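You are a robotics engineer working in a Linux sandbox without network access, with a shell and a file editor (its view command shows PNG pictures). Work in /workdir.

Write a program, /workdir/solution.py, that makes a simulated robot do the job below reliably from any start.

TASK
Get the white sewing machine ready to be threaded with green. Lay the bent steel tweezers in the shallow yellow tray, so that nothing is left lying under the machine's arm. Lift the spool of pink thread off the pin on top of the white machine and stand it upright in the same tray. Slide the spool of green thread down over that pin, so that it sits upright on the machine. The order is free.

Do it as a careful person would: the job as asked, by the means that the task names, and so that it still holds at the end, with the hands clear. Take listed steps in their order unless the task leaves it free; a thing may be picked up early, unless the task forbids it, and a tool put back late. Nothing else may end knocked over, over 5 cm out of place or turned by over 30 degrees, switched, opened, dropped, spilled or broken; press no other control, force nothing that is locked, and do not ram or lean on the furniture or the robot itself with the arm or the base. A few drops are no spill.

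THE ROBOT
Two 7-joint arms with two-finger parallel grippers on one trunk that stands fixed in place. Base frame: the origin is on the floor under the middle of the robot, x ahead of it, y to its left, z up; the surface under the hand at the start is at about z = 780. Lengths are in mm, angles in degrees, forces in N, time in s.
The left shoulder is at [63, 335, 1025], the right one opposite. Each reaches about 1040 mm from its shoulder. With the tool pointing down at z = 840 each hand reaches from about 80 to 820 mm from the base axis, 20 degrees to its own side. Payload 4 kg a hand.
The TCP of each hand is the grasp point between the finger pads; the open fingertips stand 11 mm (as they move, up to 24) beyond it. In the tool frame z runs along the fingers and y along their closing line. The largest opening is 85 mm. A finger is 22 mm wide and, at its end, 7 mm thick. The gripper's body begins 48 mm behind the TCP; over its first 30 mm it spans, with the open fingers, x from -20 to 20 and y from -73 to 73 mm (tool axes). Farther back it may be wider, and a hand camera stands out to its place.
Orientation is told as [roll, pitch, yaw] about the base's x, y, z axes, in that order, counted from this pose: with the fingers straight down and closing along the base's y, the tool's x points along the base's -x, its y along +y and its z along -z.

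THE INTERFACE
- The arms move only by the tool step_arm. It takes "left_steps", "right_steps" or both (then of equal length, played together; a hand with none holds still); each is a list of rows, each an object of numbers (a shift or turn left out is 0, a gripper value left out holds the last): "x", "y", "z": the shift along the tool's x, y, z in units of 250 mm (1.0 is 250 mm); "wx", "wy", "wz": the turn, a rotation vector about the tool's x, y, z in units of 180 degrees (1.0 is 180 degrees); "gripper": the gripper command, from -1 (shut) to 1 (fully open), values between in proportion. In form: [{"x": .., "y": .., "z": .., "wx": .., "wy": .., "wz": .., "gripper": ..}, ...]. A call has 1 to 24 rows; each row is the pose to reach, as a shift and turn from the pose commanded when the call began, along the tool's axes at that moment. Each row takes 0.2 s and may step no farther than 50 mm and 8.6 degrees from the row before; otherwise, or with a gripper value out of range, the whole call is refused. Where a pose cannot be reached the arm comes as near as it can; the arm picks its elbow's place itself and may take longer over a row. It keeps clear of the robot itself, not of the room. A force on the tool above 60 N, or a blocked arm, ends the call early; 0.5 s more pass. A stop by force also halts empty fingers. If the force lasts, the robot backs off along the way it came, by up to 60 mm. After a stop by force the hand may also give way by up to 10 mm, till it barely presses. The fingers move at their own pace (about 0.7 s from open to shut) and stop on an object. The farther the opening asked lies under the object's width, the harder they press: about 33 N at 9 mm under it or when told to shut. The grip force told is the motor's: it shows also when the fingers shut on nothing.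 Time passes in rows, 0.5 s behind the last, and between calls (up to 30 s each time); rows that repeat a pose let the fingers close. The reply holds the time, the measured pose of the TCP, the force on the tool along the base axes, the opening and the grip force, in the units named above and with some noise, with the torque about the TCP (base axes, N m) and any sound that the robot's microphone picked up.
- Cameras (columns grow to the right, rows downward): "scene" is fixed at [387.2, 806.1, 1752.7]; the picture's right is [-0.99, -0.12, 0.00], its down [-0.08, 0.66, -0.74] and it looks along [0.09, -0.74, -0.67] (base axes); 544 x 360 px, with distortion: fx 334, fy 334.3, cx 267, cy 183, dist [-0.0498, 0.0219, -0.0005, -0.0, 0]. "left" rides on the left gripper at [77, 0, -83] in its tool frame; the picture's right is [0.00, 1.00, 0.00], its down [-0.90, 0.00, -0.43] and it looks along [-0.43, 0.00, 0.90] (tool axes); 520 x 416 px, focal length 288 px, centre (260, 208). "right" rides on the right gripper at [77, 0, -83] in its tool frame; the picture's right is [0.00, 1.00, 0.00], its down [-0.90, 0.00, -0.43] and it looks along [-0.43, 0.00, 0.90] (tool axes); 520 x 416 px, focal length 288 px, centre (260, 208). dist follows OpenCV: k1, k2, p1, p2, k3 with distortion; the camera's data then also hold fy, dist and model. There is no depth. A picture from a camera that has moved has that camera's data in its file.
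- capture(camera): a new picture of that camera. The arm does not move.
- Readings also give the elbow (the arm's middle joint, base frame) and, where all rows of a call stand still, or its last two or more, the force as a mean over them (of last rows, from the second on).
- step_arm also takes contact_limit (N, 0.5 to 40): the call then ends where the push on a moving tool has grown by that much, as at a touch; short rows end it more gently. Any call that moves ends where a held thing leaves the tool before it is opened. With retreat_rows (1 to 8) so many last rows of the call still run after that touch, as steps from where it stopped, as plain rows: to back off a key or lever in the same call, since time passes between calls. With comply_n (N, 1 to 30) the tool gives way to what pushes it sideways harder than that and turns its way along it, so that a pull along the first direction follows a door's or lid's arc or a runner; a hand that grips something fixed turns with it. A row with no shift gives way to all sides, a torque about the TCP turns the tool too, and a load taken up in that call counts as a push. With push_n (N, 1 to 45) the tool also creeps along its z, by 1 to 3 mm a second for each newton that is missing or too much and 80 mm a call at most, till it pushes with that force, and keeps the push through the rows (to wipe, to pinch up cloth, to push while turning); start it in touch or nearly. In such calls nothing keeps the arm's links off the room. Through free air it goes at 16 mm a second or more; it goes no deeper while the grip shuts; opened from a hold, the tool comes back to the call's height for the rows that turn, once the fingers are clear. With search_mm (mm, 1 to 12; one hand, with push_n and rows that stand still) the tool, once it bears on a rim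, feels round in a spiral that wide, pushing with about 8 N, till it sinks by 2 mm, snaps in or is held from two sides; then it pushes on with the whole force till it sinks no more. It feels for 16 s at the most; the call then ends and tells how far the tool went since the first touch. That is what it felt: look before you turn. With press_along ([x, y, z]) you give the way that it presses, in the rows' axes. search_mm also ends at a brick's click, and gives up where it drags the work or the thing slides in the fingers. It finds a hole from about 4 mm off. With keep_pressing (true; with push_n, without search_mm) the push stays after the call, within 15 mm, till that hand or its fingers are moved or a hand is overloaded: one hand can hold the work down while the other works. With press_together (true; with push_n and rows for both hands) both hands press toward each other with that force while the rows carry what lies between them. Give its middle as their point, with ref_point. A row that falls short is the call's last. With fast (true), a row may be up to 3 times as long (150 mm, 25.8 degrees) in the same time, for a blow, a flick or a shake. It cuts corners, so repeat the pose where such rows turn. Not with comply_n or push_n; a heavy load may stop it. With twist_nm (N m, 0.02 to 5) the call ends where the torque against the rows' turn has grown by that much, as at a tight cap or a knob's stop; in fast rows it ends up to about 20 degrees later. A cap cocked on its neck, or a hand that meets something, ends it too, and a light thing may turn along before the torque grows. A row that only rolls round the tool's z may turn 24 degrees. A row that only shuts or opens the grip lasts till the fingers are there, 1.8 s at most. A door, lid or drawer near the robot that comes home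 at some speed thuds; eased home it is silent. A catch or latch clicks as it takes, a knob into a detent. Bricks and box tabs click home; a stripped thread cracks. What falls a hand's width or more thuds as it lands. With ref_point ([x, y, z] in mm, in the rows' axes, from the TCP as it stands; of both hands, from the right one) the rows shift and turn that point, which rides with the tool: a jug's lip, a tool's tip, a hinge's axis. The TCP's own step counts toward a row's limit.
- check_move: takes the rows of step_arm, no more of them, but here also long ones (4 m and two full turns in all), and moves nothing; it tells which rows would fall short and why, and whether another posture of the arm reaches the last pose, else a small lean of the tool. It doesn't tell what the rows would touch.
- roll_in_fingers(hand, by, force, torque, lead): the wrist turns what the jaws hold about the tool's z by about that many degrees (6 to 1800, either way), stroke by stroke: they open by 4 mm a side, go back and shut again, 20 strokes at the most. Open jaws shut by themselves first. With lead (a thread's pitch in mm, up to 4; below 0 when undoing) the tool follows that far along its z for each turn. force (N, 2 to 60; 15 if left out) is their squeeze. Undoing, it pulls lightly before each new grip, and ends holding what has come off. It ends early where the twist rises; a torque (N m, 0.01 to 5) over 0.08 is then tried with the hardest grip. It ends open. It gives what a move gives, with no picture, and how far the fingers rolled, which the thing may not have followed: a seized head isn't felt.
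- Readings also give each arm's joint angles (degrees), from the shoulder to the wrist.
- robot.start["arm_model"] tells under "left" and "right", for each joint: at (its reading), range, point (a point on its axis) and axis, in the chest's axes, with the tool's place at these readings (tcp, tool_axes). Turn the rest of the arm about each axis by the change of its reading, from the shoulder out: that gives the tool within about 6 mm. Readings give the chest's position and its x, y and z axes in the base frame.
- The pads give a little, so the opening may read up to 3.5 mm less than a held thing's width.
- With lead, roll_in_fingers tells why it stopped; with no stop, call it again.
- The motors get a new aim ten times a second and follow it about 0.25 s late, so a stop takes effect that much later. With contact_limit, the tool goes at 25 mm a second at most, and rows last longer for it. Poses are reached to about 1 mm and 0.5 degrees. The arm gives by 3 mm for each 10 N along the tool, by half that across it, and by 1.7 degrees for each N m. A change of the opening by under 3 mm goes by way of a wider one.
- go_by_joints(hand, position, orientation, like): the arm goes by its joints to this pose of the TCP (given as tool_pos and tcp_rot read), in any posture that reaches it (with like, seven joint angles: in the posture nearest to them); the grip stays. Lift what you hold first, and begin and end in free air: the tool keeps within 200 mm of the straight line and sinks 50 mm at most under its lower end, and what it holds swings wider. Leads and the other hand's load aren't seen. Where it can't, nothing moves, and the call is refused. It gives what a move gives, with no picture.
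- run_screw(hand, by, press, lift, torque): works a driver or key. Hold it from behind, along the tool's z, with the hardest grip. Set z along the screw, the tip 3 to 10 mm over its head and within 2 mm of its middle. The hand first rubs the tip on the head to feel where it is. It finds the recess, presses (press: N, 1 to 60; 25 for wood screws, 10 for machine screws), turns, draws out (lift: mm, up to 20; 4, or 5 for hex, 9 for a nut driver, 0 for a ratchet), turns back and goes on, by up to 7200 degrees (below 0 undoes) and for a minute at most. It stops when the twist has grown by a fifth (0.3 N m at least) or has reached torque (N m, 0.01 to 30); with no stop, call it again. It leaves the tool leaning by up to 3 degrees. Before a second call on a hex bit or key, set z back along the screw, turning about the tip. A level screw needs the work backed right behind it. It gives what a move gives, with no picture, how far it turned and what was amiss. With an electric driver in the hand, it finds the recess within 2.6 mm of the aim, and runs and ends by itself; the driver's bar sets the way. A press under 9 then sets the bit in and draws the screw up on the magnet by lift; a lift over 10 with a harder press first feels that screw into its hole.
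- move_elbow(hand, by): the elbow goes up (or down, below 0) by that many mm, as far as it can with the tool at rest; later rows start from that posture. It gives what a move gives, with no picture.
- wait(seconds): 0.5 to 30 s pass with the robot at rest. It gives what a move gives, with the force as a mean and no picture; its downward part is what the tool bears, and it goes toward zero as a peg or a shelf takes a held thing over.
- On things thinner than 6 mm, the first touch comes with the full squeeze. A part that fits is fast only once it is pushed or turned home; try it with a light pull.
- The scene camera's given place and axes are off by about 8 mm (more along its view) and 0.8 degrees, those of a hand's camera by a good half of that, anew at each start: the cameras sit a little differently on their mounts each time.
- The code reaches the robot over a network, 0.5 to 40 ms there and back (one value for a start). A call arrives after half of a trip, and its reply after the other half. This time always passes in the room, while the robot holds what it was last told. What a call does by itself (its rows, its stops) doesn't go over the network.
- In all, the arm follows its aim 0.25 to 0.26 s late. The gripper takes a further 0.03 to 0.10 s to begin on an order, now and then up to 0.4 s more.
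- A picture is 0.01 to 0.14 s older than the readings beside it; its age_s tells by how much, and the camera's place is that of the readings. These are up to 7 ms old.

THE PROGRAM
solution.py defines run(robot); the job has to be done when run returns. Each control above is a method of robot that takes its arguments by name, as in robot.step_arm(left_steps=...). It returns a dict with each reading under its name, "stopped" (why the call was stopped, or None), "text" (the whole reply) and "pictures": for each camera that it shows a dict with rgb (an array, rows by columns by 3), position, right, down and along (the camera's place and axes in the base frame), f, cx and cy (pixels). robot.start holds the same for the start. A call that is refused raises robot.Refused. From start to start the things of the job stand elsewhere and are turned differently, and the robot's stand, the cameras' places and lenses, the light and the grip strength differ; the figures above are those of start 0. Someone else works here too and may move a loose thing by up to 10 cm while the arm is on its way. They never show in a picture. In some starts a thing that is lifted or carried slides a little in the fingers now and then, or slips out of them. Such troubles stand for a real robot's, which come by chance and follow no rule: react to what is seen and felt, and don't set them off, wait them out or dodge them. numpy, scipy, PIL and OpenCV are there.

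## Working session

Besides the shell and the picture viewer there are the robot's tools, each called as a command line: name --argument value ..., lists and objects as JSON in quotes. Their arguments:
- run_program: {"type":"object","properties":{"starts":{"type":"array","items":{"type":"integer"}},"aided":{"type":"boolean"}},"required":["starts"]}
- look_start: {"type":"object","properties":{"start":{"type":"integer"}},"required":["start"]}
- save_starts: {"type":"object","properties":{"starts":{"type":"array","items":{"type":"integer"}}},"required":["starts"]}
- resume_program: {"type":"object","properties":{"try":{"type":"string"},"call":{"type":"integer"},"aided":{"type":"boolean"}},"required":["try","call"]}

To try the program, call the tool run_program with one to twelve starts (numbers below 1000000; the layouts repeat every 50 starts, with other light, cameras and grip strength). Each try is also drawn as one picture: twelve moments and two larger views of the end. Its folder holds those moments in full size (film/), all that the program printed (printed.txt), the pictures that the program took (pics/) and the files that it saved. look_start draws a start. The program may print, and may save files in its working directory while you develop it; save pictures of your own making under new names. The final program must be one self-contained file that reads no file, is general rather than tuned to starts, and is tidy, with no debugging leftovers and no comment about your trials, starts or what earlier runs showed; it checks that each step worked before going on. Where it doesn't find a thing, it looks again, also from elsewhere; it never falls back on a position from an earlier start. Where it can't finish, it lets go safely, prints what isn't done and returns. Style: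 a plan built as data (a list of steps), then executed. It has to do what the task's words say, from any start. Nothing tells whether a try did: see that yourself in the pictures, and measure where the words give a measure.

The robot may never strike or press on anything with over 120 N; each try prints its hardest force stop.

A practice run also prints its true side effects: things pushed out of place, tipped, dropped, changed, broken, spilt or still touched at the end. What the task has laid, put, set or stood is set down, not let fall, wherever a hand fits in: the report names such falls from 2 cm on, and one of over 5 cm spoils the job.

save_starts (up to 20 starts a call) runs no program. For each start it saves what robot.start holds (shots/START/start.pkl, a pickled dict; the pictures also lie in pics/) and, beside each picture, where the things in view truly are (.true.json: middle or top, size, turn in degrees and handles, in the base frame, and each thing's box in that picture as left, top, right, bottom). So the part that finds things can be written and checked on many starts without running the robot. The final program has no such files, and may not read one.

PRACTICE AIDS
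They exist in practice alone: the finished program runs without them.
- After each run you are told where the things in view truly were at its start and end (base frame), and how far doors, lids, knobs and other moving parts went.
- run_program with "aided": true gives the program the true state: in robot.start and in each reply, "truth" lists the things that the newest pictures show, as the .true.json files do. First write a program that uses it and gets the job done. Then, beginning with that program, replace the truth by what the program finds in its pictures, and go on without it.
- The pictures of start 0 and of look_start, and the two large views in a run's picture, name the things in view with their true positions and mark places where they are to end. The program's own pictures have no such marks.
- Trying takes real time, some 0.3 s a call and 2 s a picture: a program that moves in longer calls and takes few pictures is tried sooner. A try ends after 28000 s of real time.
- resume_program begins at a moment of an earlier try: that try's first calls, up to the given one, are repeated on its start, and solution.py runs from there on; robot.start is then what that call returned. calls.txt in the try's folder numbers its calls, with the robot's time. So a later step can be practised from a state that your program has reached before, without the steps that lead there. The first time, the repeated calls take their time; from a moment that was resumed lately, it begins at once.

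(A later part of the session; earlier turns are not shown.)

```bash
cd /workdir && cat dev/c_see.py dev/d_find.py
```

```text
# ---------------------------------------------------------------- pictures

Outline = namedtuple("Outline", "pixels normals tinted shown")


class View:
    """A picture of the hand camera. mount corrects the camera's place in the tool frame, and its roll."""
    GLARE = 0.45    # pixels by which what is bright spills over an edge

    def __init__(self, picture, gap, mount):
        self.rgb = picture["rgb"].astype(np.float32)
        self.white = cv2.GaussianBlur(self.rgb.min(axis=2), (0, 0), 0.6)
        red, green, blue = cv2.GaussianBlur(self.rgb, (0, 0), 0.8).transpose(2, 0, 1)
        self.plain = 200 - np.clip(np.maximum(5 * (green - np.maximum(red, blue)) + 30, 1.5 * (red - green) - 10), 0, 200)
        self.focal, self.centre = picture["f"], np.array([picture["cx"], picture["cy"]]) - 0.5
        self.gap = gap
        self.given_axes = np.column_stack([picture["right"], picture["down"], picture["along"]])
        tilt = heading(CAMERA_TILT)
        self.tool_rot = self.given_axes @ np.array([[0, 1, 0], [-tilt[0], 0, -tilt[1]], [-tilt[1], 0, tilt[0]]])
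        self.tool_pos = np.array(picture["position"]) - self.tool_rot @ CAMERA_IN_TOOL
        self.set_mount(mount)
        self.clear = np.ones(self.white.shape, np.float32)

    def set_mount(self, mount):
        self.position = self.from_tool(CAMERA_IN_TOOL + mount[:3])
        self.axes = self.given_axes @ about_z(mount[3])

    def from_tool(self, points):
        return self.tool_pos + np.asarray(points, float) @ self.tool_rot.T

    def project(self, points):
        local = (np.asarray(points, float) - self.position) @ self.axes
        return self.centre + self.focal * local[..., :2] / np.maximum(local[..., 2:], 1)

    def on_plane(self, pixels, z):
        """Where the rays through the pixels meet a level plane; far away for those that miss it."""
        flat = (np.asarray(pixels, float) - self.centre) / self.focal
        rays = np.concatenate([flat, np.ones_like(flat[..., :1])], -1) @ self.axes.T
        length = (z - self.position[2]) / rays[..., 2:]
        return self.position + rays * np.where(length > 0, length, 1e5)

    def sample(self, image, pixels):
        return cv2.remap(image, pixels.astype(np.float32), None, cv2.INTER_LINEAR, borderValue=0)

    def hide(self, points):
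        """Leave out the part of the picture that these points enclose."""
        hull = cv2.convexHull(np.round(self.project(points)).astype(np.int32))
        cv2.fillConvexPoly(self.clear, hull, 0)

    def hide_hand(self):
        half, tip = self.gap / 2, fingertip_reach(self.gap)
        for side in (1, -1):
            pad = block((-11, 11), (half - 0.5, half + 7.5), (tip + 0.5, tip - 38), n=2)
            pad += block((-8, 8), (half, half + 16), (tip - 4, tip - 38), n=2)
            links = block((-14, 14), (half + 6, half + 40), (tip - 38, tip - 50), n=2)
            links += block((-20, 20), (half + 4, half + 20), (tip - 38, tip - 50), n=2) + block((-20, 20), (5, 80), (-72, -80), n=2)
            for part in (pad, links):
                self.hide(self.from_tool(np.array(part) * [1, side, 1]))
        self.hide(self.from_tool(block((-32, 32), (-40, 40), (-66, -80), n=2)))

    def trace(self, points, tangents, darker, tinted=False, shown=True):
        """Points on edges as pixels, each with the edge's normal toward its darker or, if tinted, more coloured side."""
        pixels = self.project(points)
        along = unit(self.project(points + 0.1 * tangents) - pixels + 1e-9)
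        normals = along[:, ::-1] * [1, -1]
        toward = np.sum((self.project(points + 0.1 * darker) - pixels) * normals, axis=1, keepdims=True)
        return Outline(pixels, normals * np.where(toward < 0, -1, 1), tinted, shown)

    def edges(self, outline, reach):
        """How far along each normal the nearest fall in brightness lies, whether there is one, and whether it is in view."""
        offsets = np.arange(-reach - 1, reach + 1.1, 0.5)
        places = outline.pixels[:, None] + offsets[:, None] * outline.normals[:, None]
        profile = np.where(np.reshape(outline.tinted, (-1, 1)), self.sample(self.plain, places), self.sample(self.white, places))
        fall = (profile[:, :-2] - profile[:, 2:]) / (profile.mean(axis=1, keepdims=True) + 40)
        best = 1 + np.argmax((fall * np.exp(-0.5 * (offsets[1:-1] / reach) ** 2))[:, 1:-1], axis=1)
        before, peak, after = (fall[np.arange(len(fall)), best + k] for k in (-1, 0, 1))
        between = np.clip((after - before) / np.maximum(2 * (2 * peak - before - after), 1e-6), -1, 1)
        seen = outline.shown & (self.sample(self.clear, places[:, len(offsets) // 2 + np.array([-2, 2])]).min(axis=1) > 0.99)
        return offsets[best + 1] + between / 2 - self.GLARE, seen & (peak > 0.04), seen


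def support(view, outline, values, reach):
    """The share of an outline's visible points that lie on an edge, and how many are visible."""
    offset, found, seen = view.edges(outline(values), reach)
    return float(np.sum(found * np.exp(-2 * (offset / reach) ** 2)) / max(seen.sum(), 1)), float(seen.mean())


def fit_outline(view, outline, guesses, spread, reach=4, least_seen=0.5):
    """Move the most promising guesses, within spread, till the outline lies on edges; the best (support, values)."""
    def rated(values, reach):
        share, seen = support(view, outline, values, reach)
        return share * min(1, seen / least_seen), values

    def refined(guess):
        free = np.diag(spread)[:, np.array(spread) > 0]
        moved = np.zeros(free.shape[1])
        for span in (reach, reach, 3, 2, 2, 2):
            now = outline(guess + free @ moved)
            offset, found, _ = view.edges(now, span)
            nudged = [outline(guess + free @ moved + step * 0.01) for step in free.T]
            slopes = np.column_stack([np.sum((other.pixels - now.pixels) * now.normals, 1) * 100 for other in nudged])
            weights = found / (1 + (2.5 * offset / span) ** 2)
            moved += np.linalg.solve((slopes.T * weights) @ slopes + np.eye(len(moved)),
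                                     (slopes.T * weights) @ offset - moved)
        return rated(guess + free @ moved, 2)

    ranked = sorted((rated(np.array(guess, float), reach) for guess in guesses), key=lambda item: -item[0])
    return max((refined(guess) for _, guess in ranked[:4]), key=lambda item: item[0], default=(0, None))


def segment(start, end, darker, count):
    """A straight edge as rows of point, tangent and direction to its darker side."""
    start, end = np.array(start, float), np.array(end, float)
    return np.hstack([np.linspace(start, end, count), np.tile(np.r_[unit(end - start), darker], (count, 1))])


def finger_outline(view, mount):
    half, tip = view.gap / 2, fingertip_reach(view.gap)
    edges = np.vstack([segment((-11, half, tip - 7), (-11, half, tip - 35), (1, 1, 0), 14),
                       segment((-5, half - 0.2, tip), (5, half - 0.2, tip), (0, 1, -1), 8),
                       segment((10, half + 1.5, tip - 1.5), (10, half + 5.5, tip - 1.5), (0, 0, -1), 8),
                       segment((11, half + 6.6, tip - 3), (11, half + 6.6, tip - 7), (0, -1, 0), 5),
                       segment((-11, half + 1, tip - 37.3), (-11, half + 5, tip - 37.3), (0, 0, 1), 6)])
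    edges = np.vstack([edges, edges * ([1, -1, 1] * 3)])
    moved = copy.copy(view)
    moved.set_mount(mount)
    return moved.trace(view.from_tool(edges[:, :3]), edges[:, 3:6] @ view.tool_rot.T, edges[:, 6:] @ view.tool_rot.T)


def spool_outline(view, middle, axis):
    """The hole and the rim of the end that faces the camera, and the border of the thread."""
    sight = view.position - middle
    axis = unit(axis) * (1 if sight @ axis >= 0 else -1)
    near = unit(sight - axis * (sight @ axis))
    side = np.cross(axis, near)

    def arc(height, radius, first, last, count, darker):
        angles = np.radians(np.linspace(first, last, count))[:, None]
        out = near * np.cos(angles) + side * np.sin(angles)
        return np.hstack([middle + axis * height + out * radius, np.cross(axis, out), out * darker[0] + axis * darker[1]])

    top, rim, thread = SPOOL_HEIGHT / 2, SPOOL_RADIUS - 0.3, SPOOL_RADIUS - 1
    grazing = heading(np.degrees(np.arccos(min(1, thread / (sight @ near + 1e-6)))))
    end = np.vstack([arc(top, 3.5, 0, 330, 12, (-1, 0)), arc(top, rim, 110, 250, 10, (1, 0)),
                     arc(top - 1.2, rim, -60, 60, 14, (1, -1))])
    body = [arc(2.7 - top, thread, -60, 60, 14, (0, 1))]
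    for out in (near * grazing[0] + side * grazing[1] * sign for sign in (1, -1)):
        body.append(segment(middle + out * thread + axis * (5 - top), middle + out * thread + axis * 4, -out, 7))
    edges = np.vstack([end, *body])
    on_body, points = np.arange(len(edges)) >= len(end), edges[:, :3] - middle
    past_end = points + (sight - points) * ((top - points @ axis) / ((sight - points) @ axis + 1e-6))[:, None]
    shown = ~on_body | (np.linalg.norm(past_end - axis * top, axis=1) > rim + 0.5)
    return view.trace(edges[:, :3], edges[:, 3:6], edges[:, 6:], on_body, shown)


def tray_outline(view, x, y, yaw):
    """The tray's silhouette: the foot of the walls that face the camera, and the rim of the others."""
    middle, edges = np.array([x, y, 0]), []
    for k in range(4):
        out, along = heading(yaw + 90 * k), heading(yaw + 90 * k + 90)
        wall = middle + out * TRAY_OUTER[k % 2]
        wall += UP * TABLE if (view.position - wall) @ out > 0 else UP * TRAY_RIM - out * 0.8
        half = along * (TRAY_OUTER[1 - k % 2] - 4)
        edges.append(segment(wall - half, wall + half, -out, 20))
    edges = np.vstack(edges)
    return view.trace(edges[:, :3], edges[:, 3:6], edges[:, 6:])


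# ---------------------------------------------------------------- finding things

class Thing(namedtuple("Thing", "middle axis")):
    """Where a thing is, and the way its long axis points."""

    @property
    def yaw(self):
        return yaw_of(self.axis)

    def moved(self, shift, rot):
        return type(self)(shift + rot @ self.middle, rot @ self.axis)

    def relative_to(self, shift, rot):
        return self.moved(-rot.T @ shift, rot.T)

    def along(self, *distances):
        return self.middle + np.array(distances)[:, None] * self.axis

    def boxes(self):
        return placed_boxes(self.shape, self.middle, self.yaw)


class Spool(Thing):
    @property
    def upright(self):
        return self.axis[2] > 0.9

    @property
    def shape(self):
        half = np.roll([SPOOL_HEIGHT / 2, SPOOL_RADIUS, SPOOL_RADIUS], 2 * self.upright)
        return [(-half, half, 5)]

    def points(self):
        return np.vstack([self.along(-22, 0, 22) + side for side in block((-12, 12), (-14, 14), (-12, 12), n=2)])


class Tweezers(Thing):
    shape = [([-TWEEZERS_LENGTH / 2, -4, -4], [TWEEZERS_LENGTH / 2, 4, 7], 2)]

    def points(self):
        return self.along(*np.linspace(-TWEEZERS_LENGTH / 2, TWEEZERS_LENGTH / 2, 17))


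class Tray(Thing):
    """Its middle is that of its floor."""
    shape = [([61, -45, -20], [65, 45, 16], 0), ([-65, -45, -20], [-61, 45, 16], 0),
             ([-65, 41, -20], [65, 45, 16], 0), ([-65, -45, -20], [65, -41, 16], 0)]

    def inside(self, points):
        """How far inside the walls each point lies."""
        return (TRAY_INNER - np.abs((points - self.middle) @ about_z(self.yaw))[..., :2]).min(axis=-1)

    def diagonals(self):
        return [self.yaw + turn for turn in (33, -33, 147, -147)]


def colour_mask(view, colour, paleness=0.7):
    red, green, blue = cv2.GaussianBlur(view.rgb, (0, 0), 0.8).transpose(2, 0, 1)
    if colour == "pink":
        mask = (red > 1.6 * green + 8) & (blue > 0.75 * green) & (blue < red)
    elif colour == "green":
        mask = (green > 1.04 * red + 1) & (green > 1.15 * blue + 1) & (2 * green > 1.17 * (red + blue)) & (red < 130)
    else:
        mask = (blue < paleness * green) & (red > 0.92 * green) & (red < 1.45 * green) & (green > 30)
    return (mask & (view.clear > 0)).astype(np.uint8)


def blobs(mask, least):
    """The pixels of each patch of a mask."""
    count, labels, stats, _ = cv2.connectedComponentsWithStats(mask)
    return [np.argwhere(labels == k)[:, ::-1] for k in range(1, count) if stats[k, cv2.CC_STAT_AREA] >= least]


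def find_mount(view):
    """How the camera sits on the hand, from the outline of the fingertips."""
    guesses = [(x, y, z, 0) for x in range(-9, 10, 3) for y in range(-10, 11, 2) for z in (-5, 0, 5)]
    share, mount = fit_outline(view, lambda values: finger_outline(view, values), guesses, [5, 5, 5, 0.5])
    return mount if share > 0.5 else None


def find_facing(view, pin):
    """How the machine is turned, from where the bobbin's red spot lies round its pin."""
    yaws, sizes = np.arange(-45, 45, 0.3), np.arange(0.94, 1.06, 0.005)
    points = at_height(pin, BED) + np.array([[about_z(yaw) @ BOBBIN_MARK * size for yaw in yaws] for size in sizes])
    red, green, _ = cv2.GaussianBlur(view.rgb, (0, 0), 0.8).transpose(2, 0, 1)
    redness = view.sample(view.clear * (red - green) / (red + green + 40), view.project(points))
    spots = (cv2.GaussianBlur(redness, (0, 0), 1.5) - cv2.GaussianBlur(redness, (0, 0), 6)).max(axis=0)
    return float(yaws[spots.argmax()]) if spots.max() > 0.04 else None


def thread_share(view, mask, spool):
    """How much of the thread that faces the camera has the colour."""
    sight = view.position - spool.middle
    axis = spool.axis * np.sign(sight @ spool.axis)
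    near = unit(sight - axis * (sight @ axis))
    points = [spool.middle + 13 * (near * np.cos(a) + np.cross(axis, near) * np.sin(a)) + axis * height
              for a in np.linspace(-0.6, 0.6, 7) for height in np.linspace(-12, 4, 7)]
    return float(view.sample(mask.astype(np.float32), view.project(points)[None]).mean())


def find_spools(view, colour, levels, rests):
    """Spools of a colour that stand or lie on one of the levels, best first; rests(point, level) says where they can."""
    mask, found = colour_mask(view, colour), []
    for pixels, level in itertools.product(blobs(mask, 8), levels):
        places = [view.on_plane(pixels.mean(axis=0), level + height) for height in (14, 0, 7, 21)]
        pixel = np.linalg.norm(places[0] - view.position) / view.focal
        if not rests(places[0], level) or not 50 < len(pixels) * pixel ** 2 < 2600:
            continue
        standing = [np.r_[place[:2], level + SPOOL_HEIGHT / 2, UP] for place in places]
        lying = [np.r_[places[0] + heading(yaw) * shift, heading(yaw)] for yaw in range(0, 180, 15) for shift in (-4, 0, 4)]
        fits = [fit_outline(view, lambda v: spool_outline(view, v[:3], v[3:]), guesses, spread, reach=4 + 2 // pixel)
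                for guesses, spread in ((standing, [10, 10, 0.3, 0, 0, 0]), (lying, [10, 10, 0.5, 0.3, 0.3, 0]))]
        share, values = max(fits, key=lambda fit: fit[0])
        spool = Spool(values[:3], unit(values[3:]))
        if share > 0.5 and thread_share(view, mask, spool) > 0.5:
            found.append((share, spool))
    return [spool for _, spool in sorted(found, key=lambda item: -item[0])]


def find_held_spool(view, colour):
    """The spool between the fingers, in the tool frame. Where no thread shows, it points at the camera."""
    def spool(end, axis):
        return Spool(end - unit(axis) * SPOOL_HEIGHT / 2, unit(axis))

    def outline(end, axis):
        return spool_outline(view, *spool(end, axis).moved(view.tool_pos, view.tool_rot))

    ends = [(x, 0, z) for x in range(-14, 21, 2) for z in range(-14, 23, 4)]
    share, end = fit_outline(view, lambda end: outline(end, CAMERA_IN_TOOL - end), ends, [6, 1, 6], reach=5)
    if share < 0.4:
        return None
    guesses = [np.r_[end, aim(0, dip)[2]] for dip in range(-10, 80, 4)]
    share, values = fit_outline(view, lambda v: outline(v[:3], v[3:]), guesses, [6, 1, 6, 0.2, 0.01, 0.2], reach=6, least_seen=1)
    slanted = spool(values[:3], values[3:])
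    if share > 0.62 or thread_share(view, colour_mask(view, colour), slanted.moved(view.tool_pos, view.tool_rot)) > 0.02:
        return slanted
    return spool(end, CAMERA_IN_TOOL - end)


def find_tray(view, last=None):
    """The tray, also where only a corner of it shows at the place where it was last seen."""
    def outline(values):
        return tray_outline(view, *values)

    def yellow_share(values):
        floor = at_height(values, TRAY_FLOOR) + np.array(block((-58, 58), (-38, 38), (0, 0), n=7)) @ about_z(values[2]).T
        pixels = view.project(floor)[None]
        return view.sample(yellow, pixels).sum() / max(view.sample(view.clear, pixels).sum(), 1)

    def has_walls(values):
        middle, shade = at_height(values, TRAY_FLOOR), []
        for k in range(4):
            out, along = heading(values[2] + 90 * k), heading(values[2] + 90 * k + 90)
            foot = middle + out * TRAY_INNER[k % 2] + along * np.linspace(-30, 30, 9)[:, None]
            wall, floor = view.project(foot + UP * 9)[None], view.project(foot - out * 15)[None]
            seen = view.sample(view.clear, wall) * view.sample(view.clear, floor) > 0.99
            if unit(view.position - foot[4]) @ out < -0.25 and seen.sum() > 2:
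                shade.append(np.median((view.sample(view.rgb, wall)[..., 1] / (view.sample(view.rgb, floor)[..., 1] + 1))[seen]))
        return min(shade, default=1) < 0.8

    yellow, fits = colour_mask(view, "yellow", 0.82).astype(np.float32), []
    if last:
        guesses = [(last.middle[0] + x, last.middle[1] + y, last.yaw) for x in (0, -5, 5) for y in (0, -5, 5)]
        fits.append(fit_outline(view, outline, guesses, [6, 6, 3], reach=5, least_seen=0.25))
    for paleness in (0.6, 0.7, 0.78):
        for pixels in blobs(cv2.morphologyEx(colour_mask(view, "yellow", paleness), cv2.MORPH_CLOSE, np.ones((5, 5))), 150):
            middle, size, yaw = cv2.minAreaRect(view.on_plane(pixels, TABLE + 9)[:, :2].astype(np.float32))
            if 50 < min(size) < 125 and 90 < max(size) < 170:
                guesses = [(middle[0] + x, middle[1] + y, yaw + turn + 90 * k) for k in (0, 1) for turn in (0, -6, 6)
                           for x in (0, -7, 7) for y in (0, -7, 7)]
                fits.append(fit_outline(view, outline, guesses, [10, 10, 8], least_seen=0.6))
    fits = [fit for fit in fits if fit[0] > 0.6 and yellow_share(fit[1]) > 0.5 and has_walls(fit[1])]
    values = max(fits, key=lambda fit: fit[0], default=(0, None))[1]
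    return None if values is None else Tray(at_height(values, TRAY_FLOOR), heading(values[2]))


def surface_marks(view, points, possible, boxes):
    """Seen from straight above: how much each point of a level grid stands out from the ground, and which are in view."""
    pixels = view.project(points)
    flat = view.sample(view.rgb, pixels)
    ground = cv2.medianBlur(flat.astype(np.uint8), 25).astype(np.float32)
    darker = (ground - flat) / (ground.mean(axis=2, keepdims=True) + 30)
    on_white = points[0, 0, 2] > BED
    contrast = np.maximum(darker, 0 if on_white else -darker).max(axis=2)
    seen = possible & (view.sample(view.clear, pixels) > 0.99) & (ground.max(axis=2) > 45)
    seen[seen] = ~hidden(boxes, view.position, points[seen]) & ~hidden(boxes, view.position, points[seen] - 3.5 * UP)
    seen = cv2.erode(seen.astype(np.float32), np.ones((5, 5)))
    contrast = cv2.morphologyEx(contrast * seen, cv2.MORPH_CLOSE, np.ones((KC, KC)))     # glints leave holes
    return contrast ** 2 / (contrast ** 2 + 0.1 ** 2), seen


def find_tweezers(view, around, reach, rests, boxes):
    """The strip of the tweezers' size that stands out most from the level surface round a point, and how clearly."""
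    steps = np.arange(-reach, reach + 1.0)
    points = around + np.stack(np.meshgrid(steps, steps, [4.0]), -1)[:, :, 0]
    possible = rests(points, around[2])
    layers = np.dstack([*surface_marks(view, points, possible, boxes), possible]).astype(np.float32)
    half, best = int(TWEEZERS_LENGTH / 2), (0,)
    for yaw in np.arange(0, 180, 1.5):
        mark, seen, can = cv2.split(cv2.warpAffine(layers, cv2.getRotationMatrix2D((reach, reach), yaw, 1), possible.shape))
        band = cv2.blur(mark, (1, 9))
        ridge = band - np.maximum(np.roll(band, FL, 0), np.roll(band, -FL, 0))
        quarter = cv2.blur(np.minimum(ridge, CAP), (half // 2 + 1, 3))
        first, second, third, fourth = (np.roll(quarter, shift * half // 4, 1) for shift in (-3, -1, 1, 3))
        score = (first + second + third + fourth) / 4 + 0.5 * np.minimum(second, third) + 0.2 * cv2.blur(ridge, (2 * half + 1, 1))
        score *= (cv2.blur(seen, (2 * half + 1, 9)) > 0.6) & (cv2.blur(can, (2 * half + 1, 1)) > 0.9)
        row, column = np.unravel_index(score.argmax(), score.shape)
        if score[row, column] > best[0]:
            best = float(score[row, column]), yaw, row, column, mark, seen
    if not best[0]:
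        return 0, None
    score, yaw, row, column, mark, seen = best
    mark, seen = (cv2.getRectSubPix(image, (2 * half + 81, 29), (float(column), float(row))) for image in (mark, seen))
    mark = cv2.blur(mark, (3, 1))
    presence = mark[9:20].max(axis=0) - np.maximum(mark[:4].mean(axis=0), mark[-4:].mean(axis=0))
    fits = np.correlate((presence - 0.35) * seen[12:17].min(axis=0), np.ones(2 * half + 1), "valid")
    shift = np.flatnonzero(fits > fits.max() - 0.7).mean() - 40
    return score, Tweezers(around + about_z(yaw) @ [column + shift - reach, row - reach, 4], heading(yaw))

import os
KC=int(os.environ.get('KC',5)); FL=int(os.environ.get('FL',12)); CAP=float(os.environ.get('CAP',.45))
```

```bash
cd /workdir && sed -n 1,290p dev/e_job.py
```

```text
# ---------------------------------------------------------------- what the robot knows

class Survey:
    """The right arm with its camera, and what it has seen so far."""
    OVERVIEW = np.array([385.0, -150.0, 1300.0])
    # Where to look on the table, from the pin.
    TABLE_SPOTS = [(-380, 100), (-380, 350), (-220, 250), (-220, 80), (-380, -120), (-200, 450), (-250, -200)]
    BED_SPOT = (-45, 150)

    def __init__(self, robot):
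        self.robot = robot
        self.arm = Arm(robot, "right", self.obstacles)
        self.fixtures, self.machine = placed_boxes(FIXTURES), placed_boxes(UNEXPLORED)
        self.mounts = []
        self.pin, self.facing = None, 0.0
        self.things = {}                    # by name, where each loose thing was last seen
        self.held, self.hold = None, None   # the name of what is in the hand, and its place in the tool frame
        self.clarity = 0.0                  # how clearly the tweezers showed in the last look for them

    @property
    def fixed(self):
        return self.fixtures + self.machine

    def loose(self, without=None):
        return [box for name, thing in self.things.items() if name not in (without, self.held) for box in thing.boxes()]

    def obstacles(self):
        return self.fixed + self.loose()

    def from_pin(self, x, y, z):
        return at_height(self.pin, z) + about_z(self.facing) @ [x, y, 0]

    def set_machine(self, pin):
        self.pin = at_height(pin, PIN_FOOT)
        self.machine = placed_boxes(MACHINE + SURROUNDINGS, at_height(pin, 0), self.facing)

    def rests(self, points, level):
        """Whether a thing can rest at these points on this level."""
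        points = points * [1, 1, 0] + UP * level
        area = placed_boxes(WORK_AREA, at_height(self.pin, 0), self.facing)
        return ((clearance(area, points) < 0) & (clearance(self.fixed, points - 15 * UP) < -8)
                & (clearance(self.fixed, points + 8 * UP) > 0))

    def level_under(self, point):
        """The height of the surface on which a thing at this point lies, or would land."""
        if "tray" in self.things and self.things["tray"].inside(point) > 0:
            return TRAY_FLOOR
        return next((level for level in (PIN_FOOT, BED) if point[2] >= level and self.rests(point, level)), TABLE)

    def room(self, poses, gap, without=None):
        """The least room round the hand along the poses. The table and the bed count only where it would scrape them."""
        hand = hand_points(gap)
        points = np.array([pos + hand @ rot.T for pos, rot in poses])
        steps = [np.linspace(a, b, int(np.abs(b - a).max() / 15) + 2) for a, b in zip(points, points[1:])]
        points, (table, *fixtures), (bed, *machine) = np.concatenate([points, *steps]), self.fixtures, self.machine
        if clearance([table, bed], points).min() < 2.5:
            return 0
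        return max(0, least_clearance(fixtures + machine + self.loose(without), points, 30))

    def take(self, name, hold):
        self.held, self.hold = name, hold
        self.arm.load = list(hold.points()) if name else []

    def check_hold(self):
        """Fail if the fingers have lost what they held, and note about where it fell."""
        if self.held and self.arm.gap < (0.7 if self.held == "tweezers" else 20):
            name, thing = self.held, self.hold.moved(*self.arm.measured())
            self.things[name] = thing._replace(middle=at_height(thing.middle, self.level_under(thing.middle) + 4))
            self.take(None, None)
            raise Failure(f"the fingers lost the {name}")

    def picture(self):
        """A new picture with the hand and its load left out. It also tells how a held spool sits."""
        self.arm.rest()
        self.check_hold()
        view = View(self.robot.capture(camera="right")["pictures"]["right"], self.arm.gap, np.zeros(4))
        if len(self.mounts) < 3 and view.gap > 50:
            self.mounts += [mount for mount in [find_mount(view)] if mount is not None]
        view.set_mount(np.median(self.mounts or [np.zeros(4)], axis=0))
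        if self.held in SPOOLS:
            self.take(self.held, find_held_spool(view, SPOOLS[self.held]) or self.hold)
        if self.held:
            view.hide(view.from_tool(np.vstack([self.hold.points() + [0, side, 0] for side in (-2, 2)])))
        view.hide_hand()
        return view

    def look(self, tweezers_near=None):
        """Note the tray and the spools in a new picture, and the tweezers if a point is given; the names of those seen."""
        view, seen = self.picture(), {}
        tray = find_tray(view, self.things.get("tray"))
        if tray and self.rests(tray.middle, TABLE):
            seen["tray"] = tray
        for name in SPOOLS.keys() - {self.held}:
            for spool in find_spools(view, SPOOLS[name], (TABLE, BED, PIN_FOOT), self.rests)[:1]:
                seen[name] = spool
        self.things.update(seen)
        if tweezers_near is not None:
            around = at_height(tweezers_near, self.level_under(tweezers_near))
            self.clarity, tweezers = find_tweezers(view, around, 150, self.rests, self.fixed + self.loose("tweezers"))
            if self.clarity > 0.3:
                self.things["tweezers"] = seen["tweezers"] = tweezers
        return set(seen)

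    def face(self, target, yaw, dip, distance):
        """Bring the camera to about this view of the target; False if there is no way."""
        options, obstacles, hand = [], self.obstacles(), np.vstack([hand_points(85), *self.arm.load])
        for turn, lean in itertools.product(range(-180, 180, 15), (0, -8, -16)):
            pos, rot = viewpoint(target, self.facing + yaw + turn, dip + lean, distance)
            blocked = hidden(self.machine, pos + rot @ CAMERA_IN_TOOL, target + 10 * UP)
            if not blocked and clearance(obstacles, pos + hand @ rot.T).min() > 20:
                options.append((abs(turn) * 0.3 + abs(lean), [(pos, rot)]))
        arrived = self.arm.travel(options) is not None
        self.check_hold()
        if arrived and not self.held and self.arm.gap < 80:
            self.arm.grip(85)
        return arrived

    def sees(self, name, target, turn, far=False):
        """Look at a place in the way that suits the thing and the surface there."""
        level = self.level_under(target)
        if level >= BED:
            view = turn / 6, 45, 240
        else:
            view = (75 + turn, 88 - abs(turn) / 4, 260) if name == "tweezers" else (75 + turn, 52, 430 if far else 260)
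        return self.face(target, *view) and name in self.look(target if name == "tweezers" else None)

    def locate(self, name):
        """Get a close, fresh look at a thing: where it was last, and failing that all over the machine and the table."""
        table = [self.from_pin(x, y, TABLE) for x, y in self.TABLE_SPOTS]
        bed, top = self.from_pin(*self.BED_SPOT, BED), self.from_pin(0, 0, PIN_FOOT + 10)
        tray = [self.things["tray"].middle] if "tray" in self.things else []
        places = {"tweezers": [bed] + tray + table, "tray": table}.get(name, table + [bed, top])
        for turn in (0, -50, 50):
            if name in self.things and self.sees(name, self.things[name].middle, turn):
                return self.things[name]
            for place in places:
                if self.sees(name, place, turn, far=True) and (place is bed or self.sees(name, self.things[name].middle, turn)):
                    return self.things[name]
        raise Failure(f"there is no sight of the {name}")

    def pin_spool(self, view):
        """The pink spool at the height of the machine's pin, within the arm's reach."""
        spools = find_spools(view, "pink", [PIN_FOOT], lambda point, level: np.linalg.norm(point[:2]) < 1250)
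        return next((spool for spool in spools if spool.upright), None)

    def find_machine(self):
        """Find the white machine by the pink spool on its pin: from afar first, then from close by."""
        for yaw, dip, side in ((0, 22, 0), (-20, 28, 0), (20, 28, 0), (10, 15, -150), (-10, 35, 100)):
            if self.arm.travel([(0, [(self.OVERVIEW + [0, side, 0], aim(yaw, dip))])]):
                spool = self.pin_spool(self.picture())
                if spool:
                    break
        else:
            raise Failure("there is no sight of a pink spool on a machine")
        self.set_machine(spool.middle)
        for yaw, dip in ((12, 43), (0, 36), (25, 38)):
            if self.face(self.from_pin(-95, 85, 1050), yaw, dip, 270):
                view = self.picture()
                spool = self.pin_spool(view)
                facing = spool and find_facing(view, spool.middle)
                if facing is not None:
                    self.facing, self.things["pink spool"] = facing, spool
                    self.set_machine(spool.middle)
                    return
        raise Failure("the machine does not show clearly from close by")

    def on_pin(self, spool):
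        return spool.upright and np.linalg.norm(spool.middle - self.pin - UP * SPOOL_HEIGHT / 2) < 8


# ---------------------------------------------------------------- what the robot does

class Job(Survey):
    """The actions and the checks that the plan is made of. An option is a cost and a list of tool poses."""
    LEFT_PARKING = np.array([300.0, 620.0, 1250.0])
    SPOOL_DIPS = (30, 26, 23)   # flatter reaches farther; under the last the hand would meet the table

    def __init__(self, robot):
        super().__init__(robot)
        self.left = Arm(robot, "left", lambda: placed_boxes(FIXTURES[:2]))
        self.pin_dip = self.SPOOL_DIPS[0]

    # ---- moves that all actions share

    def approach(self, plan, target=None):
        """Go to the first pose of plan()'s best option and look from there; plan anew while things are not as expected."""
        for attempt in range(4):
            chosen = self.arm.travel(plan())
            self.check_hold()
            if not chosen:
                raise Failure("there is no clear way to the " + (target or "place"))
            seen = self.look(self.things[target].middle if target == "tweezers" else None)
            if target and target not in seen and attempt == 0:
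                self.locate(target)
                continue
            option = min(plan(), key=lambda option: apart(option[1], chosen[1]), default=None)
            if option and apart(option[1], chosen[1]) < 20:
                return option
        raise Failure("things keep moving")

    def advance(self, *poses):
        """Go gently through the poses; where something is in the way, go back and fail."""
        passed = [(self.arm.pos, self.arm.rot)]
        for pose in poses:
            if not self.arm.line(*pose, contact_limit=8):
                self.withdraw(*passed[::-1])
                raise Failure("something is in the way")
            passed.append(pose)

    def withdraw(self, *poses):
        for pose in poses:
            self.arm.line(*pose, stride=15)
        self.check_hold()

    def above(self, height):
        return self.arm.pos + UP * height, self.arm.rot

    def lower(self, pos, rot=None, force=2):
        """Go down till the hand or its load touches, at most 8 mm past a pose; how high above that pose it ends."""
        self.arm.line(pos - 8 * UP, rot, stride=3, contact_limit=force)
        return self.arm.pos[2] - pos[2]

    def shut_on(self, name, thing):
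        self.arm.grip(0)
        self.take(name, thing.relative_to(*self.arm.measured()))

    def release(self, gap):
        """Open the fingers and note where the thing has been left."""
        self.things[self.held] = self.hold.moved(*self.arm.measured())
        self.take(None, None)
        self.arm.grip(gap)

    # ---- the tweezers

    def tweezers_grasps(self):
        """From above where there is room. Under the machine's arm from the front: shutting swings them into line."""
        tweezers, options = self.things["tweezers"], []
        level = self.level_under(tweezers.middle)
        ways = [(tweezers.yaw + turn, dip) for turn in (0, 180) for dip in (90, 60, 40, 25)]
        ways += [(self.facing + turn, 25) for turn in range(-40, 41, 5) if level == BED]
        for (yaw, dip), offset in itertools.product(ways, (0, 12, -12, 25, -25, 38, -38)):
            skew, rot = wrapped(tweezers.yaw - yaw, 180), aim(yaw, dip)
            gap, ahead = 26 + abs(skew) * 0.48, offset + 8 * (dip < 90)
            pinch = at_height(tweezers.middle, level) + heading(yaw + skew) * ahead
            touch = pinch - rot @ [-11 * (dip < 90), 0, fingertip_reach(gap)]
            down = [(touch + 14 * UP, rot), (touch + 6 * UP, rot)]
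            room = abs(skew) < 66 and min(self.room(down, gap, "tweezers"), self.room(down, 0, "tweezers"))
            for steeper in (0, 12, 24) if room > 3 else ():
                poses = [(touch - rot[:, 2] * 110 + 5 * UP, aim(yaw, dip + steeper)), *down]
                if self.room(poses[:2], gap, "tweezers") > 3:
                    cost = abs(skew) * 0.3 + (90 - dip) * 0.3 + abs(offset) * 0.7 + steeper - min(room, 15) * 2
                    options.append((cost, poses, gap, Tweezers(pinch - heading(yaw) * ahead + 4 * UP, heading(yaw))))
        return options

    def pick_tweezers(self):
        _, (standoff, hover, (work, _)), gap, in_line = self.approach(self.tweezers_grasps, "tweezers")
        self.arm.grip(gap)
        self.advance(hover)
        if self.lower(work - 6 * UP) > 6:
            self.withdraw(hover, standoff)
            raise Failure("the fingers did not get down beside the tweezers")
        self.arm.line(*self.above(1.2 - (fingertip_reach(11) - fingertip_reach(gap)) * self.arm.rot[2, 2]))
        self.shut_on("tweezers", in_line)
        self.withdraw(hover, standoff)

    def tweezers_placings(self, lines):
        """One end goes down first and slides into its corner, which leaves the most room for the other."""
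        level_dip, options = np.degrees(np.arctan2(*self.hold.axis[[0, 2]])), []
        lead = self.hold.along(TWEEZERS_LENGTH / 2)[0]
        spools = [box for name in SPOOLS if name in self.things for box in self.things[name].boxes()]
        for (middle, yaw), pitch in itertools.product(lines, (2, 5, 15, 25)):
            def pose(forward, height, pitch):
                rot = aim(yaw, level_dip + pitch)
                return middle + heading(yaw) * forward + UP * (4 + height) - rot @ lead, rot

            steep = max(pitch, 10)
            poses = [pose(59, 30, steep), pose(59, 6, steep), pose(68, 6, steep), pose(68, 0, pitch)]
            poses.insert(0, (poses[0][0] - poses[0][1][:, 2] * 115, poses[0][1]))
            room = min(self.room(poses[:-1] + [pose(68, 3, pitch)], 18),
                       clearance(spools, Tweezers(middle + 8 * UP, heading(yaw)).points()).min() - 2)
            if room > 2:
                options.append((pitch * 5 - min(room, 25), poses))
        return options

    def lay_tweezers(self, lines, target):
        _, (_, hover, entry, corner, laid) = self.approach(lambda: self.tweezers_placings(lines()), target)
        self.advance(hover)
        if self.arm.line(*entry, stride=4, contact_limit=6):
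```

```bash
cd /workdir && sed -n 290,540p dev/e_job.py; cat dev/x_log.py
```

```text
        if self.arm.line(*entry, stride=4, contact_limit=6):
            self.arm.line(*corner, stride=4, contact_limit=6)
        if self.lower(*laid, force=1.5) > 8:
            self.lower(*laid, force=8)
        self.release(18)
        self.withdraw(self.above(60))

    # ---- the spools

    def spool_grasps(self, name):
        """Each grasp leaves the spool so in the fingers that it is upright when they point a little downward."""
        spool, options = self.things[name], []
        on_pin = self.on_pin(spool)
        dips = self.SPOOL_DIPS if name == "pink spool" else (self.pin_dip, self.pin_dip + 3)
        for dip in dips:
            if spool.upright:
                rots = [aim(self.facing + yaw, dip) for yaw in (range(-40, 50, 10) if on_pin else range(-180, 180, 10))]
                grips = [(spool.middle + 7.5 * UP - rot[:, 2] * 6, rot) for rot in rots]
            else:
                rots = [aim(spool.yaw + turn, dip + 90) for turn in (0, 180)]
                tip = [11, 0, fingertip_reach(28)]
                grips = [(spool.middle - 11 * UP - rot @ tip + rot[:, 0] * [1, 1, 0] * 2, rot) for rot in rots]
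            for pos, rot in grips:
                back = -rot[:, 2] * (80 if spool.upright else 100) + 25 * UP
                poses = [(pos + back, rot), (pos, rot), (pos + 60 * UP, rot)]
                room = self.room(poses, 46, name)
                if room > 2:
                    options.append((abs(dip - dips[0]) * 3 - min(room, 30), poses, dip))
        return options

    def pick_spool(self, name):
        _, (standoff, work, lifted), dip = self.approach(lambda: self.spool_grasps(name), name)
        spool = self.things[name]
        on_pin = self.on_pin(spool)
        if on_pin and name == "pink spool":
            self.set_machine(spool.middle)
            self.pin_dip = dip
        self.arm.grip(46)
        self.advance(work)
        self.shut_on(name, spool._replace(axis=spool.axis * np.sign(spool.axis @ self.arm.rot[:, 0])))
        if self.arm.gap < 20 or not self.arm.line(*lifted, stride=6, contact_limit=15):
            self.lower(work[0], force=4)
            self.release(46)
            self.withdraw(standoff)
            raise Failure(f"the {name} did not come along")
        if on_pin:
            self.leave_pin()

    def leave_pin(self):
        """Lift the held spool clear of the pin, however it has slid in the fingers, and draw back."""
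        self.picture()
        missing = PIN_FOOT + PIN_LENGTH + 12 - self.held_ends()[0][2]
        self.withdraw(self.above(max(missing, 0)))
        self.withdraw((self.arm.pos - heading(yaw_of(self.arm.rot[:, 2])) * 60, self.arm.rot))

    def held_ends(self):
        """The foot and the top of the held spool."""
        return self.hold.moved(*self.arm.measured()).along(-SPOOL_HEIGHT / 2, SPOOL_HEIGHT / 2)

    def spool_pose(self, foot, yaw, lean):
        """The tool pose in which the held spool stands on a spot, upright but for the lean."""
        rot = aim(yaw, np.degrees(np.arctan2(-self.hold.axis[2], self.hold.axis[0])) + lean)
        return foot - rot @ self.hold.along(-SPOOL_HEIGHT / 2)[0], rot

    def spool_placings(self, spots):
        options = []
        for (cost, spot), yaw in itertools.product(spots, range(-180, 180, 15)):
            for lean in (0, 4, 8, 13, 18):
                pos, rot = self.spool_pose(spot, yaw, lean)
                poses = [(pos - rot[:, 2] * 115 + 30 * UP, rot), (pos + 35 * UP, rot), (pos, rot)]
                room = self.room(poses[2:], 38) and self.room(poses, 38)
                if room > 3:
                    options.append((cost + lean * 1.5 - min(room, 15), poses))
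                    break
        return options

    def stand_spool(self, spots, target):
        _, (_, hover, (standing, _)) = self.approach(lambda: self.spool_placings(spots()), target)
        self.advance(hover)
        self.lower(standing)
        self.release(38)
        self.withdraw(self.above(70))

    def pin_placings(self):
        options = []
        for yaw, lean in itertools.product(range(-40, 50, 10), (0, -1.5, -3)):
            pos, rot = self.spool_pose(self.pin, self.facing + yaw, lean)
            over = pos + UP * (PIN_LENGTH + 9)
            poses = [(over - heading(self.facing + yaw) * 60, rot), (over, rot), (pos, rot)]
            room = self.room(poses, 46)
            if room > 2:
                options.append((abs(lean) * 8 - min(room, 10), poses))
        return options

    def seated(self):
        self.picture()
        return self.held_ends()[1][2] < PIN_FOOT + SPOOL_HEIGHT + 7

    def slide_onto_pin(self):
        """Lower the held spool over the pin, feeling for it if need be; the fingers open only once it is down."""
        for _ in range(3):
            _, (_, over, (down, _)) = self.approach(self.pin_placings)
            self.advance(over)
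            self.arm.trim()
            self.lower(down, force=3)
            downward = (-self.arm.rot[2]).tolist()
            seated = self.seated()
            for rows, feel in ((2, dict(push_n=6, search_mm=6)), (12, dict(push_n=16, comply_n=4))):
                if not seated:
                    self.arm.step([{}] * rows, press_along=downward, **feel)
                    self.arm.pos, self.arm.rot = self.arm.measured()
                    seated = self.seated()
            if seated:
                self.release(46)
                self.withdraw((self.arm.pos - self.arm.rot[:, 2] * 80 + 20 * UP, self.arm.rot))
                return
            self.withdraw((at_height(self.arm.pos, over[0][2]), self.arm.rot))
            self.leave_pin()
        raise Failure("the spool does not go over the pin")

    # ---- where things can be put

    def tray_lines(self):
        tray = self.things["tray"]
        return [(tray.middle, yaw) for yaw in tray.diagonals()]

    def tray_spots(self):
        """On either side of the tweezers the spots with the most room for a spool."""
        tray = self.things["tray"]
        tweezers = self.things.get("tweezers")
        if not tweezers or tray.inside(tweezers.middle) < 0:
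            tweezers = Tweezers(tray.middle, heading(tray.diagonals()[0]))
        spots = tray.middle + np.array([(x, y, 0) for x in range(-44, 45, 4) for y in range(-24, 25, 4)]) @ about_z(tray.yaw).T
        beside = (spots - tweezers.middle) @ np.cross(UP, tweezers.axis)
        rooms = [np.minimum(tray.inside(spots), beside * side - 5) - SPOOL_RADIUS for side in (1, -1)]
        return [(-2 * room[k], spots[k]) for room in rooms for k in np.argsort(-room)[:3] if room[k] > 2]

    def table_spots(self):
        """The spots on the open table that are farthest from everything."""
        spots = np.array([self.from_pin(x, y, TABLE) for x in (-400, -340, -280) for y in range(-60, 241, 60)])
        room = clearance(self.machine + self.loose(), spots + 10 * UP)
        return [(-0.1 * room[k], spots[k]) for k in np.argsort(-room)[:3]]

    def free_hand(self):
        """Set what the hand still holds down on the open table."""
        try:
            if self.held == "tweezers":
                self.lay_tweezers(lambda: [(spot, yaw) for _, spot in self.table_spots() for yaw in range(0, 360, 45)], None)
            elif self.held:
                self.stand_spool(self.table_spots, None)
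        except Failure:
            if self.held:
                self.lower(at_height(self.arm.pos, TABLE), force=3)
                self.release(self.arm.gap + 14)
                self.withdraw(self.above(60))

    # ---- the steps of the plan, and their checks

    def park_left(self):
        if not self.left.travel([(0, [(self.LEFT_PARKING, aim(-10, 60))])]):
            raise Failure("the left arm finds no way")
        links = self.left.kinematics.link_points(self.left.reading("joint angles"))[0, 2::3]
        self.fixtures += placed_boxes([(point - 70, point + 70, 70) for point in [*links, self.LEFT_PARKING]])

    def left_is_parked(self):
        return np.linalg.norm(self.left.pos - self.LEFT_PARKING) < 20

    def find_things(self):
        if "pink spool" not in self.things:
            self.find_machine()
        for name in ("tray", "green spool"):
            if name not in self.things:
                self.locate(name)

    def things_are_found(self):
        return {"pink spool", "tray", "green spool"} <= self.things.keys()

    def lay_tweezers_in_tray(self):
        self.lay_tweezers(self.tray_lines, "tray")

    def tweezers_lie_in_tray(self):
        tweezers = self.locate("tweezers")
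        return self.things["tray"].inside(tweezers.points()).min() > -4

    def stand_spool_in_tray(self):
        self.stand_spool(self.tray_spots, "tray")

    def pink_stands_in_tray(self):
        spool = self.locate("pink spool")
        return spool.upright and self.things["tray"].inside(spool.middle) > 8

    def pick_green(self):
        if self.on_pin(self.things["pink spool"]):
            raise Failure("the pink spool is still on the pin")
        self.pick_spool("green spool")

    def green_sits_on_pin(self):
        return self.on_pin(self.locate("green spool"))

    def clear_hands(self):
        self.arm.travel([(abs(side), [(self.OVERVIEW + [0, side, 0], aim(0, 22))]) for side in (0, 100, -100)])


# ---------------------------------------------------------------- the plan

Step = namedtuple("Step", "goal actions is_done")

PREPARATION = [
    Step("stand the left arm aside", [Job.park_left], Job.left_is_parked),
    Step("find the machine, the tray and the spools", [Job.find_things], Job.things_are_found),
]
PLAN = [
    Step("lay the tweezers in the tray", [Job.pick_tweezers, Job.lay_tweezers_in_tray], Job.tweezers_lie_in_tray),
    Step("stand the pink spool in the tray", [lambda job: job.pick_spool("pink spool"), Job.stand_spool_in_tray],
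         Job.pink_stands_in_tray),
    Step("slide the green spool over the pin", [Job.pick_green, Job.slide_onto_pin], Job.green_sits_on_pin),
]
ATTEMPTS, ROUNDS = 5, 3


def carry_out(job, step):
    """Act till the step's check holds. Whether it holds at last, and whether anything had to be done for it."""
    for attempt in range(ATTEMPTS + 1):
        try:
            if step.is_done(job):
                return True, attempt > 0
        except Failure as failure:
            print(f"Cannot {step.goal}: {failure}.")
            break
        try:
            for action in step.actions if attempt < ATTEMPTS else []:
                action(job)
        except (Failure, job.robot.Refused) as failure:
            print(f"Trying to {step.goal}: {failure}.")
            job.free_hand()
    return False, True


def run(robot):
    job, undone = Job(robot), PLAN
    if all(carry_out(job, step)[0] for step in PREPARATION):
        # A later step may upset an earlier one, so the plan is gone through till nothing is left to do.
        for _ in range(ROUNDS):
            results = [carry_out(job, step) for step in PLAN]
            undone = [step for step, (done, _) in zip(PLAN, results) if not done]
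            if not any(acted for _, acted in results):
                break
    job.clear_hands()
    print("Not done: " + "; ".join(step.goal for step in undone) + "." if undone else "The job is done.")


# ---- dev logging
import pickle,time,os,traceback
np.set_printoptions(precision=1,suppress=True,linewidth=200)
LOG=[]; NOTE=[]
def note(*a):
    NOTE.append(' '.join(str(x) for x in a)); open('trace.txt','a').write(NOTE[-1]+'\n')
def _wrap(cls,name,show=lambda r:''):
    f=getattr(cls,name)
    def g(self,*a,**k):
        t=time.process_time(); arm=self if isinstance(self,Arm) else self.arm
        args=[x if isinstance(x,(str,int)) else np.round(x) for x in a if isinstance(x,(str,int,float,np.ndarray))][:4]
        try: r=f(self,*a,**k)
        except Failure as e: note('%6.1f'%arm.reply['clock'],name,*args,'FAIL',e); raise
        note('%6.1f'%arm.reply['clock'],name,*args,'->',show(r),'cpu %.1f'%(time.process_time()-t)); return r
    setattr(cls,name,g)
def _pose(p): return '%s yaw %d dip %d'%(np.round(p[0]),yaw_of(np.cross(UP,p[1][:,1])),np.degrees(np.arctan2(-p[1][2,2],p[1][2,0])))
_wrap(Arm,'travel',lambda r:r and 'cost %.0f '%r[0]+_pose(r[1][0]))
_wrap(Job,'approach',lambda r:_pose(r[1][-1])); _wrap(Job,'lower',lambda r:'%.1f'%r); _wrap(Job,'seated',str); _wrap(Job,'release')
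_wrap(Survey,'locate',lambda r:'%s %s'%r)
_step=Arm.step
def step(self,rows,**k):
    r=_step(self,rows,**k)
    if not r or 'push_n' in k: note('   stop',str(self.reply['stopped'])[:90],self.reading('tool_pos'),self.reading('ft_force'),'gap',self.gap)
    return r
Arm.step=step
_shut=Job.shut_on
def shut_on(self,*a): _shut(self,*a); note('   shut',a[0],'gap',self.arm.gap,self.hold.middle,np.round(self.hold.axis*100))
Job.shut_on=shut_on
class Tap:
    def __init__(s,robot): s.r=robot; s.last=None; s.n=0
    def __getattr__(s,k):
        v=getattr(s.r,k)
        if k in('step_arm','go_by_joints','wait','capture'):
            def g(**a):
                s.n+=1; r=v(**a)
                if k=='capture': s.last=r
                if k=='go_by_joints' and r['stopped']: note('   STOP joints',r['stopped'])
                return r
            return g
        return v
TRUE={'tray':'empty parts tray','tweezers':'bent tweezers','pink spool':'thread spool','green spool':'thread spool'}
def _err(job,name,th):
    T=[o for o in job.robot.last.get('truth',[]) if o['name']==TRUE[name]]
    if not T: return '%s%s/%d'%(name[:2],np.round(th.middle),th.yaw)+('' if name not in SPOOLS or th.upright else 'LY')
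    o=min(T,key=lambda o:np.linalg.norm(th.middle-(o.get('centre') or o['top']))); d=th.middle-(o.get('centre') or o['top'])
    a='%d/%d'%(np.degrees(np.arccos(min(1,th.axis[2]))),o['tilt']) if name in SPOOLS else '%d'%wrapped(th.yaw-o['yaw'],180)
    return '%s err%s %s'%(name[:2],np.round(d),a)
_picture=Survey.picture
def picture(self):
    v=_picture(self); r=self.robot.last
    LOG.append(dict(tag='%d'%len(LOG),pic=r['pictures']['right'],truth=r.get('truth',[]),pose=self.arm.measured(),gap=self.arm.gap,mount=np.median(self.mounts or [np.zeros(4)],axis=0),pin=self.pin,facing=self.facing,held=self.held,things={k:tuple(t) for k,t in self.things.items()}))
    note('   pic',len(LOG)-1,'call',self.robot.n,'gap %.1f'%v.gap,'hold %s %s'%(self.hold.middle,_err(self,self.held,self.hold.moved(*self.arm.measured()))) if self.held else '')
    return v
Survey.picture=picture
_look=Survey.look
def look(self,near=None):
    t=time.process_time(); s=_look(self,near); LOG[-1]['near']=near
    note('   saw',' | '.join(_err(self,n,self.things[n]) for n in sorted(s)),'' if near is None else 'clarity %.2f'%self.clarity,'cpu %.1f'%(time.process_time()-t)); return s
Survey.look=look
_run=run
def run(robot):
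    try: _run(Tap(robot))
    except Exception: traceback.print_exc(); note(traceback.format_exc())
    pickle.dump(LOG,open('log.pkl','wb'))
```

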